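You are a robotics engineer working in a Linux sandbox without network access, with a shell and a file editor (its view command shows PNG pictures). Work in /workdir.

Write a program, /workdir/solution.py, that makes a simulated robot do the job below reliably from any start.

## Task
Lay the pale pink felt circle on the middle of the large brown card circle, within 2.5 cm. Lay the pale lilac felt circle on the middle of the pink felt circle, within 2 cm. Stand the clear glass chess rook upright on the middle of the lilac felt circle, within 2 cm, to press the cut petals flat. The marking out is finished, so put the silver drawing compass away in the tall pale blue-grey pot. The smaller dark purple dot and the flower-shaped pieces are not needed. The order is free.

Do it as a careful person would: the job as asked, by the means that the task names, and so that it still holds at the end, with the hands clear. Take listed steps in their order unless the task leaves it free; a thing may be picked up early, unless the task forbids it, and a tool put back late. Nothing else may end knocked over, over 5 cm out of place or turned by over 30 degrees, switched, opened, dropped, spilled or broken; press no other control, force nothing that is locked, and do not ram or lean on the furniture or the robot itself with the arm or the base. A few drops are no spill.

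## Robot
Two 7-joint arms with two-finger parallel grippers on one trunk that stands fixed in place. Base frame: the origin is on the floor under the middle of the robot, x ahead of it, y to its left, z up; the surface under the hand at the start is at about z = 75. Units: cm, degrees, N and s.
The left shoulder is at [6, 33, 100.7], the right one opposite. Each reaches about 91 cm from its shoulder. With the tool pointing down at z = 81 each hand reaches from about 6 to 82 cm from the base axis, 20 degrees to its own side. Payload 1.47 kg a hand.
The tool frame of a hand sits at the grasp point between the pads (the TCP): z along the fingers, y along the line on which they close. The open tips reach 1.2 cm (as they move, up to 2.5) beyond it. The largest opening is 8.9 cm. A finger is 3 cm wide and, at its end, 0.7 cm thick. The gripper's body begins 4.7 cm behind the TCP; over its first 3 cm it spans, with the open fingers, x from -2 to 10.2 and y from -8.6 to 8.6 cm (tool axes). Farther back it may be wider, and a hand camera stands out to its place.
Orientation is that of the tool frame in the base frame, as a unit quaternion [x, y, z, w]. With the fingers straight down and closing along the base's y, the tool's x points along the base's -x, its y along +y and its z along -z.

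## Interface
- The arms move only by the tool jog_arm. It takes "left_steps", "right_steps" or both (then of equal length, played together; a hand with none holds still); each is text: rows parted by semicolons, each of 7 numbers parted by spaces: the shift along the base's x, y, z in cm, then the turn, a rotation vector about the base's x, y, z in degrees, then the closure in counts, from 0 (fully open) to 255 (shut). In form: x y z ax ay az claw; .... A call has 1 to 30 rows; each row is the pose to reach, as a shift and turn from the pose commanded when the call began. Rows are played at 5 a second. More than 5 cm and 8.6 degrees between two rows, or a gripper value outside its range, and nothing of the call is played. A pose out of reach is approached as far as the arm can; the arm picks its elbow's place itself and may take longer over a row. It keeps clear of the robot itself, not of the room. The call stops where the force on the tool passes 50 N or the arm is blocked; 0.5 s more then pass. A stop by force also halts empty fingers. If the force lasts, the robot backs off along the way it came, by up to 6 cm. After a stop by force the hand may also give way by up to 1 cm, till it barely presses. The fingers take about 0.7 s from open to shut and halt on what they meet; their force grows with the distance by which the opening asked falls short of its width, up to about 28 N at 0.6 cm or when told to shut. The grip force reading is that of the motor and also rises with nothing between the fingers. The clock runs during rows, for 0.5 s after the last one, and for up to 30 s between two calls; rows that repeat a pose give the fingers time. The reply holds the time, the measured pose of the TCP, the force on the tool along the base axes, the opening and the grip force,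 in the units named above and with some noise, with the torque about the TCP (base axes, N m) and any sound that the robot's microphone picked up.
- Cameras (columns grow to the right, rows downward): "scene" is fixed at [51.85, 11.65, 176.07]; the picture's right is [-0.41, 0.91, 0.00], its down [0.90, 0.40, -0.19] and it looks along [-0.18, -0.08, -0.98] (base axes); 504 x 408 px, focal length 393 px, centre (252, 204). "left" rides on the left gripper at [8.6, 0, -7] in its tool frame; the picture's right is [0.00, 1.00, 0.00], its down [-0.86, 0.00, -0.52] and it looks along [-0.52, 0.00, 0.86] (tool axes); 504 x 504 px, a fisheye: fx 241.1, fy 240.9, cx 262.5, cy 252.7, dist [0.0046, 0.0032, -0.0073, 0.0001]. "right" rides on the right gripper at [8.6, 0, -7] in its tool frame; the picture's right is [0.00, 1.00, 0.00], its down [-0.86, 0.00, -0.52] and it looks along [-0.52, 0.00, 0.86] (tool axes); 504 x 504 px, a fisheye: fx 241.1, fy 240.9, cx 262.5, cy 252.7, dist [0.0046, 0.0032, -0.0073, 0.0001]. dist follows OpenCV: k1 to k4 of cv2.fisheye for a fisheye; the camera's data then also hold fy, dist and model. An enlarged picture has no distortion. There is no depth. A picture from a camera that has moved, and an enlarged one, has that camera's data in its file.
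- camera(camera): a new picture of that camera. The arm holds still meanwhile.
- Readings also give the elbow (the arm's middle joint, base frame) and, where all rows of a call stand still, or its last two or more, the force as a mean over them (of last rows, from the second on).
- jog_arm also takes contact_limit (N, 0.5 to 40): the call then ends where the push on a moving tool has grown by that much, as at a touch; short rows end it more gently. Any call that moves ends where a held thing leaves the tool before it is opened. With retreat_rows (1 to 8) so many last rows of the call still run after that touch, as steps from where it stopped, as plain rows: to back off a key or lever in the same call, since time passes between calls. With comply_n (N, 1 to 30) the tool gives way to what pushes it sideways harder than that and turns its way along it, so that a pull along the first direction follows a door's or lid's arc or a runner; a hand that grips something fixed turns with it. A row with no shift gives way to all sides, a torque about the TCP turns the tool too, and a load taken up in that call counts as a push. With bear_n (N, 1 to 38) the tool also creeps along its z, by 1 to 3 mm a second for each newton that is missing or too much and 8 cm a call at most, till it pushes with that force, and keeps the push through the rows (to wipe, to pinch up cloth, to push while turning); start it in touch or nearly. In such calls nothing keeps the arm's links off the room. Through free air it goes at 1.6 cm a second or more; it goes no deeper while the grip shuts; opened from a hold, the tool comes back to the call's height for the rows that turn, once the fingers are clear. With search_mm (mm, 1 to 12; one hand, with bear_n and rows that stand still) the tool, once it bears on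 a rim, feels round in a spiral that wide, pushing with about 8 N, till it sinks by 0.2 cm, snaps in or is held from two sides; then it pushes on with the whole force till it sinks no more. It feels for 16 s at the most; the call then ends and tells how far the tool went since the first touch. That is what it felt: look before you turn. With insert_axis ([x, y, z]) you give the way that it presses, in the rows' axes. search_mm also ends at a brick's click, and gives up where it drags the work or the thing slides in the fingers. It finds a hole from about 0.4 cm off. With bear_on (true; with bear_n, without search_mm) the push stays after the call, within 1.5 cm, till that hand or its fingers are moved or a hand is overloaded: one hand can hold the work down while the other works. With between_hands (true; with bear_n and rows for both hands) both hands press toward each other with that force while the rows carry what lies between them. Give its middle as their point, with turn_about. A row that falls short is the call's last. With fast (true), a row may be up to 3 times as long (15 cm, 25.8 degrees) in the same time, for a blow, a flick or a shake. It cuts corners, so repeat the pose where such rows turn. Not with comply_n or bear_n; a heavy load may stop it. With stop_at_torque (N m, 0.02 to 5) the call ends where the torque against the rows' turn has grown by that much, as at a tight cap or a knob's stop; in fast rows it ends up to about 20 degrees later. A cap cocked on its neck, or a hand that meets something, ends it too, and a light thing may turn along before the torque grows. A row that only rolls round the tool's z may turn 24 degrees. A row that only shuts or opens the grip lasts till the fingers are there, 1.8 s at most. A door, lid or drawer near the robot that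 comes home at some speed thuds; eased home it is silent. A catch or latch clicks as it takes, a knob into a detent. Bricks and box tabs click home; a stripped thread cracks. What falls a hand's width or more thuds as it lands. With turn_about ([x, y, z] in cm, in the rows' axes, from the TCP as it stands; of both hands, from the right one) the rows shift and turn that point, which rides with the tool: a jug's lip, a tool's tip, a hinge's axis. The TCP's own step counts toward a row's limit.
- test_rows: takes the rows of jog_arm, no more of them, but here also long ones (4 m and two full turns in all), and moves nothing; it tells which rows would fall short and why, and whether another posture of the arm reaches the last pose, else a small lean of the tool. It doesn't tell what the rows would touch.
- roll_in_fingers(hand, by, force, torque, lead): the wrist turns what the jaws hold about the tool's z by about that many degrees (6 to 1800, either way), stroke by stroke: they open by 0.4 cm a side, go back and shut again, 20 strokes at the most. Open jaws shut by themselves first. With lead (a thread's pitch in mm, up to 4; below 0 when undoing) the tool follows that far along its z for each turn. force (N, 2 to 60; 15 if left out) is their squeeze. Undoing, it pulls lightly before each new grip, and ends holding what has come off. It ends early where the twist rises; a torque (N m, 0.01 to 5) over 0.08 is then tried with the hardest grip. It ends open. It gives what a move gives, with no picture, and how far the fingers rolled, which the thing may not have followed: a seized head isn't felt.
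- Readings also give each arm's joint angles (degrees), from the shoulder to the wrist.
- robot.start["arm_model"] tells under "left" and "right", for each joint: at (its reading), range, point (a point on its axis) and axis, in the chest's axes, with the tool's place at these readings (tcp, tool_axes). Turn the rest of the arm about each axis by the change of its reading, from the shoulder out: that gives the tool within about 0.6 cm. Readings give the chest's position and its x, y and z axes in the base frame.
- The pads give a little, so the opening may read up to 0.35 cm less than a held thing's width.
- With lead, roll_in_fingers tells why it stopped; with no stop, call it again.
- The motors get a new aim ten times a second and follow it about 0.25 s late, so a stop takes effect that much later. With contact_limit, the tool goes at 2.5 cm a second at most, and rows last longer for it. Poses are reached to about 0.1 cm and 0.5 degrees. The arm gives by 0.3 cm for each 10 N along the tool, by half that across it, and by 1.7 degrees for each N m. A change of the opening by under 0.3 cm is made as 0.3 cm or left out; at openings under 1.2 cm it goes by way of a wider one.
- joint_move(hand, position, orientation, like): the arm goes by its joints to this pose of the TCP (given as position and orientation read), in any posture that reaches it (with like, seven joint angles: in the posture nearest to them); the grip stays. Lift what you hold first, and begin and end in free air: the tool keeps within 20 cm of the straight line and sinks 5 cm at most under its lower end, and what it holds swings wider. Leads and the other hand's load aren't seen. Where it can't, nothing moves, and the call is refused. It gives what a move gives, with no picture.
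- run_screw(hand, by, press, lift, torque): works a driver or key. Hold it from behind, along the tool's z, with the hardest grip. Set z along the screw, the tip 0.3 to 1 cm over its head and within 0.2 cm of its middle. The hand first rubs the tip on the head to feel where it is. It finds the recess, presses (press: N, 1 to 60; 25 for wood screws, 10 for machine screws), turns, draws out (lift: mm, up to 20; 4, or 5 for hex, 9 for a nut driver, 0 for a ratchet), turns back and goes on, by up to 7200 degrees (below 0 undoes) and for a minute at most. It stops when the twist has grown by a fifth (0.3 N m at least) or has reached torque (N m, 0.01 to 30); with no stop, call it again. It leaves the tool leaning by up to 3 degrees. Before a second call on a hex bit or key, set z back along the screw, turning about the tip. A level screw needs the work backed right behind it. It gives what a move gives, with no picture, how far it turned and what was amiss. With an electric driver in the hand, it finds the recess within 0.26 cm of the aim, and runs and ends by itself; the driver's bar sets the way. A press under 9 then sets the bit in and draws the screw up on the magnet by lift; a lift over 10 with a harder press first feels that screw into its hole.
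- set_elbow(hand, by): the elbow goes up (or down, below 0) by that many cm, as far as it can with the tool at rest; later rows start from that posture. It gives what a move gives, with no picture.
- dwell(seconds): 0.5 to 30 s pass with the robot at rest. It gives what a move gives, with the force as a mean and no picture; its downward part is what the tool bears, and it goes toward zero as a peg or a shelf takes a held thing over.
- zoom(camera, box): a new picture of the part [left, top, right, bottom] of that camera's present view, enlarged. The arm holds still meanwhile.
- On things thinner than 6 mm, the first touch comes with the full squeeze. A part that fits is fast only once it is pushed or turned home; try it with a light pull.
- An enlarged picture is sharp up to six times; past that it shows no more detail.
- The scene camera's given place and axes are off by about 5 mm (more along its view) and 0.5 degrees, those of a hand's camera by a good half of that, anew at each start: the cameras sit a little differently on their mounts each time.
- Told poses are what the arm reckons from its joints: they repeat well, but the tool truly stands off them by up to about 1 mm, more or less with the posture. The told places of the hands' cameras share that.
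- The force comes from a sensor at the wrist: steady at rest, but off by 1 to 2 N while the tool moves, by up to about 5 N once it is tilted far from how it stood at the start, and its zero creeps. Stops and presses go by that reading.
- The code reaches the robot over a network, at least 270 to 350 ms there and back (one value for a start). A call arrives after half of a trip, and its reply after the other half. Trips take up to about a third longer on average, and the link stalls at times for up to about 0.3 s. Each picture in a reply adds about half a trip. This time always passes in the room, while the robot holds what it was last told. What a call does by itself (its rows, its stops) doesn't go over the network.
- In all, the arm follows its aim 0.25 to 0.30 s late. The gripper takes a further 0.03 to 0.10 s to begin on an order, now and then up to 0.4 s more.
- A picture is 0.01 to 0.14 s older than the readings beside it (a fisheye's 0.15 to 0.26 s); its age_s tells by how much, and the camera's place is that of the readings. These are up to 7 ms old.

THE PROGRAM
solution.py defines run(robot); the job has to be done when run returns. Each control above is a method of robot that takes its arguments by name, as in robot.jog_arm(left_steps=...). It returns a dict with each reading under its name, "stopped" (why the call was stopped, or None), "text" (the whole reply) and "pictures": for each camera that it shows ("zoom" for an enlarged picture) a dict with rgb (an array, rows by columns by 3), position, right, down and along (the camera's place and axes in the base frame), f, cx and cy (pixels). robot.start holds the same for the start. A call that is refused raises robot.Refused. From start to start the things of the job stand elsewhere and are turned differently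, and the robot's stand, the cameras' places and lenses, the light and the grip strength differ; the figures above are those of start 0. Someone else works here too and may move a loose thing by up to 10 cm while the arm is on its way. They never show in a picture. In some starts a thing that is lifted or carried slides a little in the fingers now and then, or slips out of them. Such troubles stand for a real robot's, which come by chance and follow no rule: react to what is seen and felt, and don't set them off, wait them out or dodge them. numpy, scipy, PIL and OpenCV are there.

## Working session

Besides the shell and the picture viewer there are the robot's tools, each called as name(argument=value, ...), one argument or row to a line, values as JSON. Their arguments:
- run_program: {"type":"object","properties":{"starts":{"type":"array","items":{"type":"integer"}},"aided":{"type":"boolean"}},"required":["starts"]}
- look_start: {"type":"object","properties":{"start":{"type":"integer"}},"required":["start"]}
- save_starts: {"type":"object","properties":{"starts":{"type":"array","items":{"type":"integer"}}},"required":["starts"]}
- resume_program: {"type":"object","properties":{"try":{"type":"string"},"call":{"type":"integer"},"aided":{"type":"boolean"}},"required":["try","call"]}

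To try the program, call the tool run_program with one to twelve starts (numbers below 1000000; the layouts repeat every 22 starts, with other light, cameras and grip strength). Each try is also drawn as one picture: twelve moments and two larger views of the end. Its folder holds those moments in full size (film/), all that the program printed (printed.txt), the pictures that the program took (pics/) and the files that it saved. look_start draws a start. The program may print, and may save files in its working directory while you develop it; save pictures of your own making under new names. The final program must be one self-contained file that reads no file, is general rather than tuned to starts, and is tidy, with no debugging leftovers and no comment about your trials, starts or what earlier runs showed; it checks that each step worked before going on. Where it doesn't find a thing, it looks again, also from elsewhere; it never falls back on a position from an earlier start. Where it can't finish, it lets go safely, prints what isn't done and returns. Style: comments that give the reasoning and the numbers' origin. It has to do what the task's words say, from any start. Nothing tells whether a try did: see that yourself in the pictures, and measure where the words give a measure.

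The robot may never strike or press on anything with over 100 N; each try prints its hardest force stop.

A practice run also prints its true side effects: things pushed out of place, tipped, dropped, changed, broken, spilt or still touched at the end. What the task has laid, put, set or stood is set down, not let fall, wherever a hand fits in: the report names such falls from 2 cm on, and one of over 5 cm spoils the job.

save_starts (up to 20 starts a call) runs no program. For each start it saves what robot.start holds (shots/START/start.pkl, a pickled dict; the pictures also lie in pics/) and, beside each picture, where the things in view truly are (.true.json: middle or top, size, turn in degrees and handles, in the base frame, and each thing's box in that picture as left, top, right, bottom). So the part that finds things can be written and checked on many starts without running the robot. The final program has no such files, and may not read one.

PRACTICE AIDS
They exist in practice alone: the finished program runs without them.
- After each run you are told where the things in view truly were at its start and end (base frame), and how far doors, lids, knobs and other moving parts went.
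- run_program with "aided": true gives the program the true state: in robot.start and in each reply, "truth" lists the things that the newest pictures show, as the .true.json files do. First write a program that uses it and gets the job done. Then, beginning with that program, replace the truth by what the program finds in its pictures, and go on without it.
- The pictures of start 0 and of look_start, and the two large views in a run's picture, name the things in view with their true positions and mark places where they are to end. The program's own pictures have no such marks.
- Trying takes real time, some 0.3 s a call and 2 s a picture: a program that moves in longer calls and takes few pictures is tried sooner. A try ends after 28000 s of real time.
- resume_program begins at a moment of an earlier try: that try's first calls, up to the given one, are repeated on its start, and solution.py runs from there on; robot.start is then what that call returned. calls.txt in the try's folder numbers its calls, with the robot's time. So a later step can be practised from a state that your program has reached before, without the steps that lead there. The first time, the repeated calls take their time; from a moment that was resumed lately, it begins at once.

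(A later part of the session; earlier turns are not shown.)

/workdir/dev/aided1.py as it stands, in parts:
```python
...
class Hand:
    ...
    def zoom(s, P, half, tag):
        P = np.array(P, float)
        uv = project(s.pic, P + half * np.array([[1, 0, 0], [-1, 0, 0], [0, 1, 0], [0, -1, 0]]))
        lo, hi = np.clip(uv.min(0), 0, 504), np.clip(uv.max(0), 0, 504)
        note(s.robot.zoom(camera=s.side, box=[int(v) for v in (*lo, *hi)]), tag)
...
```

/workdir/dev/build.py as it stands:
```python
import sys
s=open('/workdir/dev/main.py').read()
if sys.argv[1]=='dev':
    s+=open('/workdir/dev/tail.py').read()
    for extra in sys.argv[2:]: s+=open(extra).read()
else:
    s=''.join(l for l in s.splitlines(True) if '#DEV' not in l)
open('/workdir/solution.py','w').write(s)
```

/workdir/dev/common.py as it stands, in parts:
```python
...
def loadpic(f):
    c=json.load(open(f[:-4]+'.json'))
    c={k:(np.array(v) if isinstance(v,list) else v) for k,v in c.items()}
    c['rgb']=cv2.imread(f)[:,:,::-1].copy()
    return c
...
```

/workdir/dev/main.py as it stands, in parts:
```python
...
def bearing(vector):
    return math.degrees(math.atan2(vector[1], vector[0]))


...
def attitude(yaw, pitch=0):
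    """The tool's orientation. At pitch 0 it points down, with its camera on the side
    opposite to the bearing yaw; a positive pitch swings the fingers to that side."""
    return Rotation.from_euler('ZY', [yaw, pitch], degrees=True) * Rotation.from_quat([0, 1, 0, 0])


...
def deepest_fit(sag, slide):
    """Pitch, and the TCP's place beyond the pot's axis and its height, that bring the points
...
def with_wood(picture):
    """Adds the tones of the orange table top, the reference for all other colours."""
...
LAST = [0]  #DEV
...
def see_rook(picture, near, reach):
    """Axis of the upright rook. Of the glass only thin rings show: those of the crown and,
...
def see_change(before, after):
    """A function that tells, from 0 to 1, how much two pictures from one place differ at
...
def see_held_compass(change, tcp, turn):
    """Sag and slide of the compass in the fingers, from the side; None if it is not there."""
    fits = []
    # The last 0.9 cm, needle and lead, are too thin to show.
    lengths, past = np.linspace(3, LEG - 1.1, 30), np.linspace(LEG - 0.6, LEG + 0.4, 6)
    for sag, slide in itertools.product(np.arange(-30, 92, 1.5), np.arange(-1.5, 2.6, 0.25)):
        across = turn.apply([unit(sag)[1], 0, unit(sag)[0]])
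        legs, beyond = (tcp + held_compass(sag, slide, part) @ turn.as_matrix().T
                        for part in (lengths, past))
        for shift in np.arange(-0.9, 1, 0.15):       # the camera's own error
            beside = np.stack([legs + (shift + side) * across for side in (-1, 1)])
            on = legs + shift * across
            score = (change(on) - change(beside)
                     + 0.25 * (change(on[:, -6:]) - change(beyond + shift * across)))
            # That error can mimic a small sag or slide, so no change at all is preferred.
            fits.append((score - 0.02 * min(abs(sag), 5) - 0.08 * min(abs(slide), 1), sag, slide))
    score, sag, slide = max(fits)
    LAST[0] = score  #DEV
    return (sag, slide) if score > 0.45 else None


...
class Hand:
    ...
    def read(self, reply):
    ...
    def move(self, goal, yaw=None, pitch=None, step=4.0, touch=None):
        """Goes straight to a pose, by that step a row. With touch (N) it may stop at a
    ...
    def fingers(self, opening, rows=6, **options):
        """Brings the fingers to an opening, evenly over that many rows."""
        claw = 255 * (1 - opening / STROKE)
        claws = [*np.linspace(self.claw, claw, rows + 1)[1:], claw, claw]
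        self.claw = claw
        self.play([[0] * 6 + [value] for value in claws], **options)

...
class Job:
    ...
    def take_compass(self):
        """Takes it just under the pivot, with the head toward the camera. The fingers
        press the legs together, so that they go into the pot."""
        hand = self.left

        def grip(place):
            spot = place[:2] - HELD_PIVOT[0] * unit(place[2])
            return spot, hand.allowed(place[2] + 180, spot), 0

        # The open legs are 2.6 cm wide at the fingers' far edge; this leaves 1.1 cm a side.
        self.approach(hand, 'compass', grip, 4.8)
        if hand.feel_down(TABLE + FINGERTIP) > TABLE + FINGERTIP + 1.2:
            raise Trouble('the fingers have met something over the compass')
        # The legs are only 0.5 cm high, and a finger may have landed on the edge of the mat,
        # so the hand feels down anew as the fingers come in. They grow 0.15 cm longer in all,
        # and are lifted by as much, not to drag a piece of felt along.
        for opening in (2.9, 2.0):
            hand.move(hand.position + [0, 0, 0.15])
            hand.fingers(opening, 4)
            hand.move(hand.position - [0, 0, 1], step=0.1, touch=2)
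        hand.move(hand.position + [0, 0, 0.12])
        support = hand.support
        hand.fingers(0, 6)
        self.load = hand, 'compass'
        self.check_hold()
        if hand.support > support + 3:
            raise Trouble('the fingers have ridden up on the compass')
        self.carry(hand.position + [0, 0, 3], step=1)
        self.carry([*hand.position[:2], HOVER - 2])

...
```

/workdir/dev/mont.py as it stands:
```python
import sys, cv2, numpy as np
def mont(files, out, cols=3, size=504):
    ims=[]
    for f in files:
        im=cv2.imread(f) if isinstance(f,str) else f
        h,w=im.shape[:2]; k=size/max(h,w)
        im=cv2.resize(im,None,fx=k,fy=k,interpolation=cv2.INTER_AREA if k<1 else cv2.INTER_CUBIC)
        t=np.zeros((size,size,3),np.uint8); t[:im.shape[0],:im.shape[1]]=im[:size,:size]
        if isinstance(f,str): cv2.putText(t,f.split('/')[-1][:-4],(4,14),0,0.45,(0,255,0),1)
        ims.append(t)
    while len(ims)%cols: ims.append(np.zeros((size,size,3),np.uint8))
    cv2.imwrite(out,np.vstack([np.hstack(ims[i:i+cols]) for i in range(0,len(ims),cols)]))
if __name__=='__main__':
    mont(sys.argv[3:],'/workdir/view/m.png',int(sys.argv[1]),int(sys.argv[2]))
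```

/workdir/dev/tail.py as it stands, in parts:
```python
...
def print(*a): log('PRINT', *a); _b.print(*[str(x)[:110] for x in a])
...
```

```bash
cd /workdir; python3 - <<'E'
import cv2,glob,sys,os
sys.path.insert(0,'dev')
from mont import mont
ims=[]
for d in ('021_start2010','021_start2009','021_start2002','021_start2004'):
    z=sorted(glob.glob(f'runs/{d}/pics/*zoom.png'))
    import json
    # the zoom pictures: before, held, pot
    names=[os.path.basename(p)[:3] for p in z]
    print(d,names)
    k=[p for p in z][2:7]
    ims+=[cv2.imread(k[i]) for i in (0,2,3)] if len(k)>3 else []
mont(ims,'view/m.png',6,240)
E
```

```text
021_start2010 ['038', '042', '047', '050', '074', '077', '091', '170', '174', '178', '197']
021_start2009 ['037', '041', '046', '049', '073', '076', '090', '170', '173', '176', '181', '184', '204']
021_start2002 ['033', '036', '041', '045', '069', '072', '086', '164', '167', '170', '173', '177', '181', '184', '204']
021_start2004 ['038', '042', '047', '050', '074', '077', '091', '171', '174', '177', '181', '185', '188', '192', '196', '200', '203', '208', '212', '215', '235']
```

View /workdir/view/m.png

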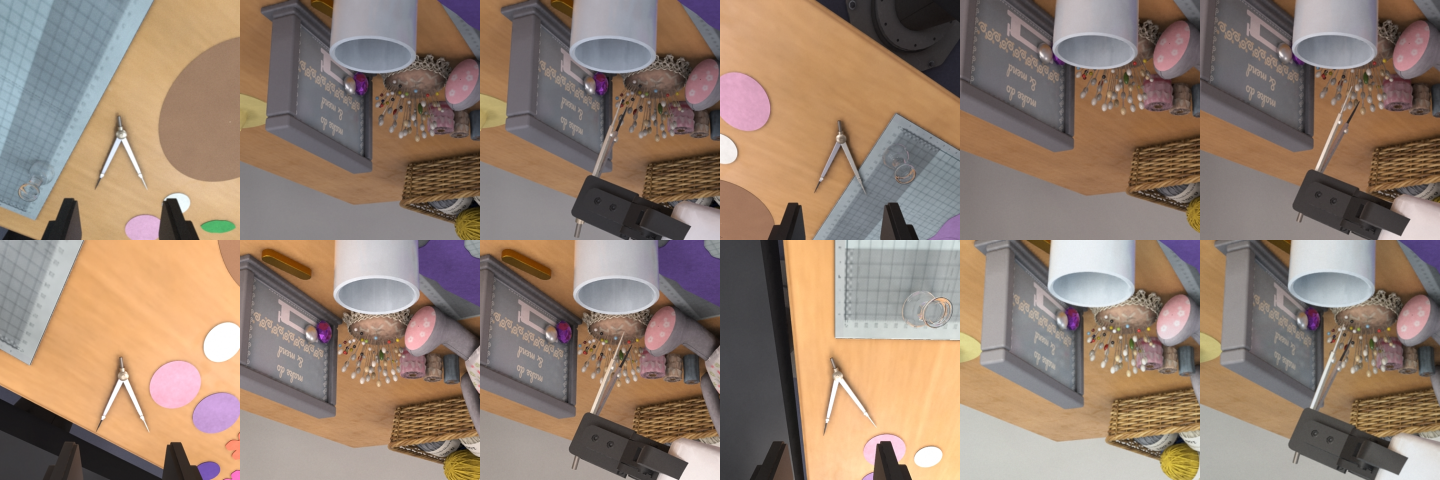

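```bash
cd /workdir/dev; cat common.py | head -40; cat > t21.py <<'E'
import sys,glob,os,json
from common import *
import main as M
from main import *
d='/workdir/runs/'+sys.argv[1]+'/pics/'
t=np.array(eval(sys.argv[2]))
fs=sorted(glob.glob(d+'*.png'))
from mont import mont
ims=[]
for a,b in zip(fs,fs[1:]):
    if b.endswith('zoom.png') and int(os.path.basename(b)[:3])>150:
        w=M.with_wood(loadpic(a)); p=dict(loadpic(b),wood=w['wood'])
        c=p['position']+p['along']*(77.5-p['position'][2])/p['along'][2]
        r=M.see_rook(p,c[:2],10); s=M.LAST[0]
        r2=M.see_rook(p,t,1); s2=M.LAST[0]
        print(os.path.basename(b),c.round(0),None if r is None else r.round(1),round(s,2),'at truth',round(s2,2))
        ims.append(p['rgb'][:,:,::-1].copy())
mont(ims,'/workdir/view/m.png',7,200)
E
python3 t21.py 021_start2004 "(31.0,10.5)"
```

```text
import json, pickle, numpy as np, cv2
def truth(s):
    d={}
    for c in ('scene','left','right'):
        for t in json.load(open(f'/workdir/shots/{s}/pics/000_{c}.true.json'))['things']:
            d.setdefault(t['name'],dict(t,boxes={}))
            if 'box' in t: d[t['name']]['boxes'][c]=t['box']
    return d
def start(s): return pickle.load(open(f'/workdir/shots/{s}/start.pkl','rb'))
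def loadpic(f):
    c=json.load(open(f[:-4]+'.json'))
    c={k:(np.array(v) if isinstance(v,list) else v) for k,v in c.items()}
    c['rgb']=cv2.imread(f)[:,:,::-1].copy()
    return c
import glob
def tagged(run):
    """[(tag, picture path, entry)] of a run that wrote log.json"""
    log=json.load(open(f'/workdir/runs/{run}/log.json'))
    fs=sorted((f for f in glob.glob(f'/workdir/runs/{run}/pics/*.png') if not f.split('/')[-1].startswith('000')),key=lambda f:int(f.split('/')[-1].split('_')[0]))
    return [(e['tag'],f,e) for e,f in zip(log[1:],fs)]
def logged(run):
    """[(entry, picture path)] of a run made with dev/tail.py"""
    log=json.load(open(f'/workdir/runs/{run}/log.json'))
    fs=sorted((f for f in glob.glob(f'/workdir/runs/{run}/pics/*.png') if not f.split('/')[-1].startswith('000')),key=lambda f:int(f.split('/')[-1].split('_')[0]))
    assert len(fs)==len(log),(len(fs),len(log))
    return list(zip(log,fs))
171_zoom.png [47. -5. 78.] None 0.23 at truth 0.0
174_zoom.png [47.  9. 78.] None 0.22 at truth 0.03
177_zoom.png [30. -7. 78.] None 0.26 at truth 0.3
181_zoom.png [62. -5. 78.] [65.3 -3.6] 0.33 at truth 0.0
185_zoom.png [62. -6. 78.] None 0.17 at truth 0.0
188_zoom.png [62. -5. 78.] [65.2 -3.7] 0.33 at truth 0.0
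192_zoom.png [62. -6. 78.] None 0.18 at truth 0.0
196_zoom.png [32.  9. 78.] [31.1 10.6] 0.61 at truth 0.53
200_zoom.png [29.  7. 78.] [31.1 10.8] 0.62 at truth 0.59
203_zoom.png [31. 11. 78.] None 0.18 at truth 0.08
208_zoom.png [32.  9. 78.] [36.1 15.2] 0.56 at truth 0.05
212_zoom.png [34. 12. 78.] [36.1 15.2] 0.59 at truth 0.0
215_zoom.png [36. 15. 78.] [36.1 15.2] 0.5 at truth 0.11
235_zoom.png [49. -7. 78.] [49.4 -5.8] 0.88 at truth 0.0
```

```bash
cd /workdir; python3 dev/build.py dev
```

```text
(no output)
```

run_program(
  starts=[2010],
  aided=true,
)

```text
start 2010: the program ran to its end; ended at 315 s after 166 calls; force stops 0; side effects: none; picture: runs/022_start2010/film.png
truly, at the start (base frame, cm): pink felt circle middle [45.0, -12.5, 75.1], its own corners [[42.9, -10.4, 75.1], [42.9, -14.6, 75.1], [47.1, -14.6, 75.1], [47.1, -10.4, 75.1]], 100% lying open; large card circle middle [64.0, -11.0, 75.0], its own corners [[58.3, -5.3, 75.0], [58.3, -16.7, 75.0], [69.7, -16.7, 75.0], [69.7, -5.3, 75.0]], 100% lying open; lilac felt circle middle [45.0, -19.5, 75.1], its own corners [[42.9, -17.4, 75.1], [42.9, -21.6, 75.1], [47.1, -21.6, 75.1], [47.1, -17.4, 75.1]], 100% lying open; glass chess rook middle [46.7, 4.8, 77.8], turned 70.0 degrees; drawing compass middle [52.9, -1.1, 75.4], turned 2.0 degrees; pencil pot middle [74.0, 21.0, 79.7], turned -90.0 degrees; glue gun switch middle [45.0, -43.0, 87.6], slid to 0.0 (shut 0.0, open 1.2); small white felt dot middle [51.5, -13.5, 75.1], its own corners [[50.1, -12.1, 75.1], [50.1, -14.9, 75.1], [52.9, -14.9, 75.1], [52.9, -12.1, 75.1]], 100% lying open; light felt leaf middle [51.5, -22.1, 75.1], its own corners [[50.2, -19.6, 75.1], [50.8, -23.4, 75.1], [52.8, -24.5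, 75.1], [52.2, -20.6, 75.1]], 100% lying open; coral felt flower middle [43.8, -26.8, 75.1], its own corners [[42.1, -24.5, 75.1], [41.0, -27.7, 75.1], [46.6, -27.7, 75.1], [45.5, -24.5, 75.1]], 100% lying open; small purple felt dot middle [37.0, -26.0, 75.1], its own corners [[35.6, -24.6, 75.1], [35.6, -27.4, 75.1], [38.4, -27.4, 75.1], [38.4, -24.6, 75.1]], 100% lying open; glue gun trigger middle [45.0, -41.2, 82.1], slid to -0.0 (shut 0.0, open 1.2); pink felt flower middle [38.0, -32.0, 75.1], its own corners [[36.3, -29.7, 75.1], [35.2, -32.9, 75.1], [40.8, -32.9, 75.1], [39.7, -29.7, 75.1]], 100% lying open; dark felt leaf middle [56.2, -26.6, 75.1], its own corners [[53.5, -25.2, 75.1], [54.6, -27.3, 75.1], [58.5, -27.8, 75.1], [57.4, -25.7, 75.1]], 100% lying open; compass leg middle [54.1, -4.6, 75.3], turned to 48.1 degrees (shut 8.0, open 90.0); cordless glue gun middle [45.0, -40.9, 81.1], turned -90.0 degrees
truly, at the end (base frame, cm): pink felt circle middle [63.9, -11.7, 75.3], its own corners [[61.8, -9.7, 75.5], [61.7, -13.8, 75.4], [66.0, -13.8, 75.6], [66.0, -9.7, 75.2]], 100% lying open; large card circle middle [63.8, -11.2, 75.0], its own corners [[58.1, -5.4, 75.0], [58.1, -16.9, 75.0], [69.5, -17.0, 75.0], [69.6, -5.5, 75.0]], 100% lying open; lilac felt circle middle [63.9, -11.5, 75.5], its own corners [[61.8, -9.6, 76.0], [61.8, -13.6, 75.6], [66.0, -13.6, 75.7], [66.0, -9.5, 75.6]], 100% lying open; glass chess rook middle [64.1, -11.7, 77.9], turned 69.0 degrees; drawing compass middle [75.9, 20.6, 80.6], turned -83.0 degrees; pencil pot middle [74.0, 21.0, 79.7], turned -90.0 degrees; glue gun switch middle [45.0, -43.0, 87.6], slid to 0.0 (shut 0.0, open 1.2); glue stick middle [45.0, -49.6, 85.7], slid to 0.0 (shut 0.0, open 6.8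); cordless glue gun middle [45.0, -40.9, 81.1], turned -90.0 degrees; pink felt flower middle [38.0, -32.0, 75.1], its own corners [[36.3, -29.7, 75.1], [35.2, -32.9, 75.1], [40.8, -32.9, 75.1], [39.7, -29.7, 75.1]], 100% lying open; pink felt sheet middle [47.2, 42.8, 75.4], its own corners [[35.8, 51.0, 75.1], [34.6, 37.8, 75.1], [54.0, 30.4, 75.5], [57.0, 57.1, 75.2]], 100% lying open; small purple felt dot middle [37.0, -26.0, 75.1], its own corners [[35.6, -24.6, 75.1], [35.6, -27.4, 75.1], [38.4, -27.4, 75.1], [38.4, -24.6, 75.1]], 100% lying open; lilac felt sheet middle [46.4, 31.4, 75.4], its own corners [[36.8, 42.4, 75.3], [34.7, 20.8, 75.1], [55.6, 18.3, 75.4], [54.8, 44.8, 75.4]], 100% lying open; coral felt flower middle [43.8, -26.8, 75.1], its own corners [[42.1, -24.5, 75.1], [41.0, -27.7, 75.1], [46.6, -27.7, 75.1], [45.5, -24.5, 75.1]], 100% lying open; light felt leaf middle [51.5, -22.1, 75.1], its own corners [[50.2, -19.6, 75.1], [50.8, -23.4, 75.1], [52.8, -24.5, 75.1], [52.2, -20.6, 75.1]], 100% lying open; cutting mat middle [54.6, 25.6, 75.1], turned -90.0 degrees
truly, parts that move: glue gun switch slides from 0 (shut) to 12 (open) mm: 0 at the start, 0 to 0 on the way, 0 at the end; glue gun trigger slides from 0 (shut) to 12 (open) mm: -0 at the start, -0 to -0 on the way, -0 at the end; compass leg turns from 8 (shut) to 90 (open) degrees: 48.1 at the start, 16.5 to 48.1 on the way, 16.5 at the end; glue stick slides from 0 (shut) to 68 (open) mm: 0 at the start, 0 to 0 on the way, 0 at the end
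Done: the stack is built, and the compass is in the pot.
```

```bash
cd /workdir; grep -n "" runs/022_start2010/out.txt | sed -n '/SEE compass/,/pot_is_filled/p' | cut -c1-175 | head -48
```

```text
29:    0 SEE compass pic 32 [56.3 -1.  31.5] score 0.80 err [-0.1  -0.02] true [56.4 -1. ]
30:   66    #33 l [51.8  0.7 94.6] o 4.84 F [-1.1, -0.9, -1.7] J [2.0, 17.1, -1.8] ez 129.69   
31:   69    #34 l [55.8 -1.4 90.9] o 4.84 F [-0.3, 0.1, -0.2] J [7.8, 64.0, 61.2] ez 123.69   
32:    0 SEE compass pic 36 [56.2  -1.05 33.  ] score 0.78 err [-0.2  -0.07] true [56.4 -1. ]
33:   72    #37 l [55.9 -1.2 84.1] o 4.84 F [0.1, 0.2, 0.1] J [9.0, 55.5, 61.8] ez 122.1   
34:    0 SEE compass pic 39 [56.3 -1.1 31.5] score 0.76 err [-0.1  -0.12] true [56.4 -1. ]
35:   77    #40 l [55.8 -1.2 78.8] o 4.84 F [0.1, 0.0, -0.3] J [10.1, 49.1, 61.0] ez 120.29 {'contact_limit': 4}  
36:   80    #41 l [55.8 -1.2 77.3] o 4.84 F [0.1, 0.0, 0.0] J [10.6, 46.7, 60.7] ez 119.81 {'contact_limit': 2} stopped in row 12 (left hand): the force on the tool changed by
37:   82    #42 l [55.8 -1.2 77.4] o 4.84 F [0.3, 0.2, -0.1] J [10.6, 46.8, 60.7] ez 119.81   
38:   84    #43 l [55.8 -1.2 77.5] o 2.96 F [0.0, 0.3, 0.5] J [10.6, 47.0, 60.7] ez 119.79   
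39:   86    #44 l [55.8 -1.2 77.5] o 2.93 F [-0.2, 0.3, 0.5] J [10.4, 47.8, 60.9] ez 119.7 {'contact_limit': 2} stopped in row 3 (left hand): the force on the tool changed by 
40:   87    #45 l [55.9 -1.3 77.6] o 2.93 F [0.0, -0.1, -0.4] J [10.5, 47.1, 60.8] ez 119.9   
41:   94    #46 l [55.9 -1.2 77.6] o 1.83 F [-0.2, 0.1, -0.3] J [10.5, 47.1, 60.8] ez 119.9   
42:   96    #47 l [55.9 -1.2 77.5] o 1.83 F [-0.3, 0.3, 0.4] J [10.5, 47.1, 60.8] ez 119.8 {'contact_limit': 2} stopped in row 4 (left hand): the force on the tool changed by 
43:   96    #48 l [55.9 -1.2 77.6] o 1.83 F [0.5, -0.1, -0.2] J [10.3, 47.8, 60.9] ez 119.81   
44:  104    #49 l [55.9 -1.2 77.6] o 1.28 F [0.2, 0.0, -0.4] J [10.3, 48.0, 61.0] ez 119.71   
45:  105    #50 l [55.8 -1.3 80.6] o 1.28 F [0.0, 0.0, -0.7] J [9.6, 50.6, 61.4] ez 121.0   
46:  107    #51 l [55.9 -1.2 89. ] o 1.28 F [0.2, 0.0, -0.5] J [7.6, 61.2, 62.5] ez 123.4   
47:  110    #52 l [64.1 22.8 92.9] o 1.28 F [0.0, -0.2, -0.7] J [5.5, 65.3, -3.1] ez 124.9   
48:    0 SEE pot pic 53 [74.03 21.09] score 0.78 err [0.03 0.09] true [74. 21.]
49:  112    #54 l [56.3 24.2 93.1] o 1.28 F [0.1, -0.1, -0.3] J [2.3, 59.1, -1.3] ez 128.72   
50:  116    #55 r [ 61.9  -5.1 104.2] o 8.87 F [1.1, 0.2, -0.5] J [36.6, 41.4, 111.7] ez 128.59   
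51:  120    #58 l [74.1 21.  96.3] o 1.28 F [-1.2, -2.1, -2.8] J [10.4, -32.3, -13.8] ez 124.09   
52:    0 FN see_held_compass (np.float64(3.0), np.float64(0.0)) 0.9174587154388427 {'centre': [75.3, 21.8, 92.9], 'tilt': 69, 'foot_top_z': [87.7, 98.1]}
53:    0 FN deepest_fit (60, np.float64(-0.5000000000000195), np.float64(85.49999999999986)) 0.9174587154388427 {'centre': [75.3, 21.8, 92.9], 'tilt': 69, 'foot_top_z': [87.7,
54:  128    #61 l [75.9 20.8 94.3] o 1.28 F [-0.4, -2.2, -2.5] J [12.3, -24.2, -15.6] ez 123.2   
55:  133    #62 l [73.7 21.2 85.9] o 1.28 F [-1.0, -2.3, -2.6] J [7.8, -36.6, -13.9] ez 119.79 {'contact_limit': 2}  
56:  134    #63 l [73.5 21.1 85.5] o 1.28 F [-0.9, -2.1, -2.8] J [7.9, -37.3, -13.9] ez 119.5 {'contact_limit': 2}  
57:  136    #64 l [73.6 21.1 85.5] o 2.0 F [-0.8, -2.1, -2.4] J [7.8, -37.2, -13.9] ez 119.5   
58:  138    #65 l [68.4 22.  91.4] o 2.0 F [-0.6, -2.2, -2.5] J [7.8, -35.7, -11.4] ez 125.09   
59:  142    #66 r [ 31.9 -39.9 107.9] o 8.87 F [0.0, 0.0, -0.1] J [-0.3, 87.8, 0.2] ez 126.31   
60:  144    #67 l [68.4 22.1 98. ] o 2.0 F [-0.7, -2.0, -2.8] J [7.9, -25.7, -9.3] ez 127.62   
61:  146    #68 l [70.2 21.8 94.7] o 8.87 F [-0.1, -1.3, -1.0] J [11.8, 23.0, -8.1] ez 126.69   
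62:    0 SEE pot pic 69 [74.07 21.16] score 0.76 err [0.07 0.16] true [74. 21.]
63:    0 FN pot_is_filled True 0.15978286523483598 {'centre': [75.9, 20.6, 80.6], 'tilt': 71, 'foot_top_z': [75.4, 85.8]}
```

```bash
cd /workdir; python3 - <<'E'
p='dev/main.py'; s=open(p).read()
s=s.replace("np.arange(-1.5, 2.6, 0.25)","np.arange(-2.5, 2.6, 0.25)")
s=s.replace("hand.fingers(opening, 4)\n            hand.move(hand.position - [0, 0, 1]","hand.fingers(opening, 2)\n            hand.move(hand.position - [0, 0, 1]")
open(p,'w').write(s)
E
cat dev/t7.py; python3 dev/build.py dev
```

```text
import sys, re, numpy as np, cv2
import main as M
from common import *
for run in sys.argv[1:]:
    L=logged(run); lines=open(f'/workdir/runs/{run}/out.txt').read().split('\n')
    for i,(e,f) in enumerate(L):
        if e['tag'] in('see_held_compass','deepest_fit'):
            a=loadpic(L[i-2][1]); b=loadpic(f)
            ch=M.see_change(a,b)
            l=[x for x in lines if '#%d l'%(e['n']-2) in x][0]
            tcp=np.array(re.search(r'\[(.*?)\]',l).group(1).split(),float)
            turn=M.attitude(M.bearing(tcp[:2]-[6,33])+180,65)
            t=e['truth'].get('drawing compass')
            print(run,M.see_held_compass(ch,tcp,turn),M.LAST[0], turn.inv().apply(np.array(t['centre'])-tcp).round(2),t.get('tilt'))
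```

```bash
cd /workdir/dev; python3 t7.py 020_start1106 020_start1128 020_start1138 020_start1140 019_start1106 019_start1111 2>&1 | sed 's/np.float64//g' | cut -c1-120; cat > t22.py <<'E'
import main as M, numpy as np
from common import *
d='/workdir/runs/021_start2010/pics/'
ch=M.see_change(loadpic(d+'074_zoom.png'),loadpic(d+'077_zoom.png'))
tcp=np.array([74.05,21.05,96.3]); turn=M.attitude(M.bearing(tcp[:2]-[6,33])+180,65)
h=M.see_held_compass(ch,tcp,turn); print(h,M.LAST[0],M.deepest_fit(*h))
E
python3 t22.py
```

```text
020_start1106 ((0.0), (0.25)) 0.8409206080436706 [-3.   -1.08  2.32] 66
020_start1128 ((0.0), (0.0)) 0.9784657955169678 [-2.81 -0.98  2.26] 66
020_start1138 ((0.0), (0.25)) 0.9516723561286926 [-3.02 -1.    2.27] 65
020_start1140 ((0.0), (0.0)) 0.9672032594680786 [-2.79 -1.    2.3 ] 66
019_start1106 None 0.3879501926898956 [-2.55 -1.72  2.59] 67
019_start1111 ((-1.5), (0.0)) 0.652960033416748 [-2.53 -0.89  2.15] 65
(np.float64(0.0), np.float64(0.25)) 0.8747795033454895 (66, np.float64(-0.8000000000000185), np.float64(85.69999999999985))
```

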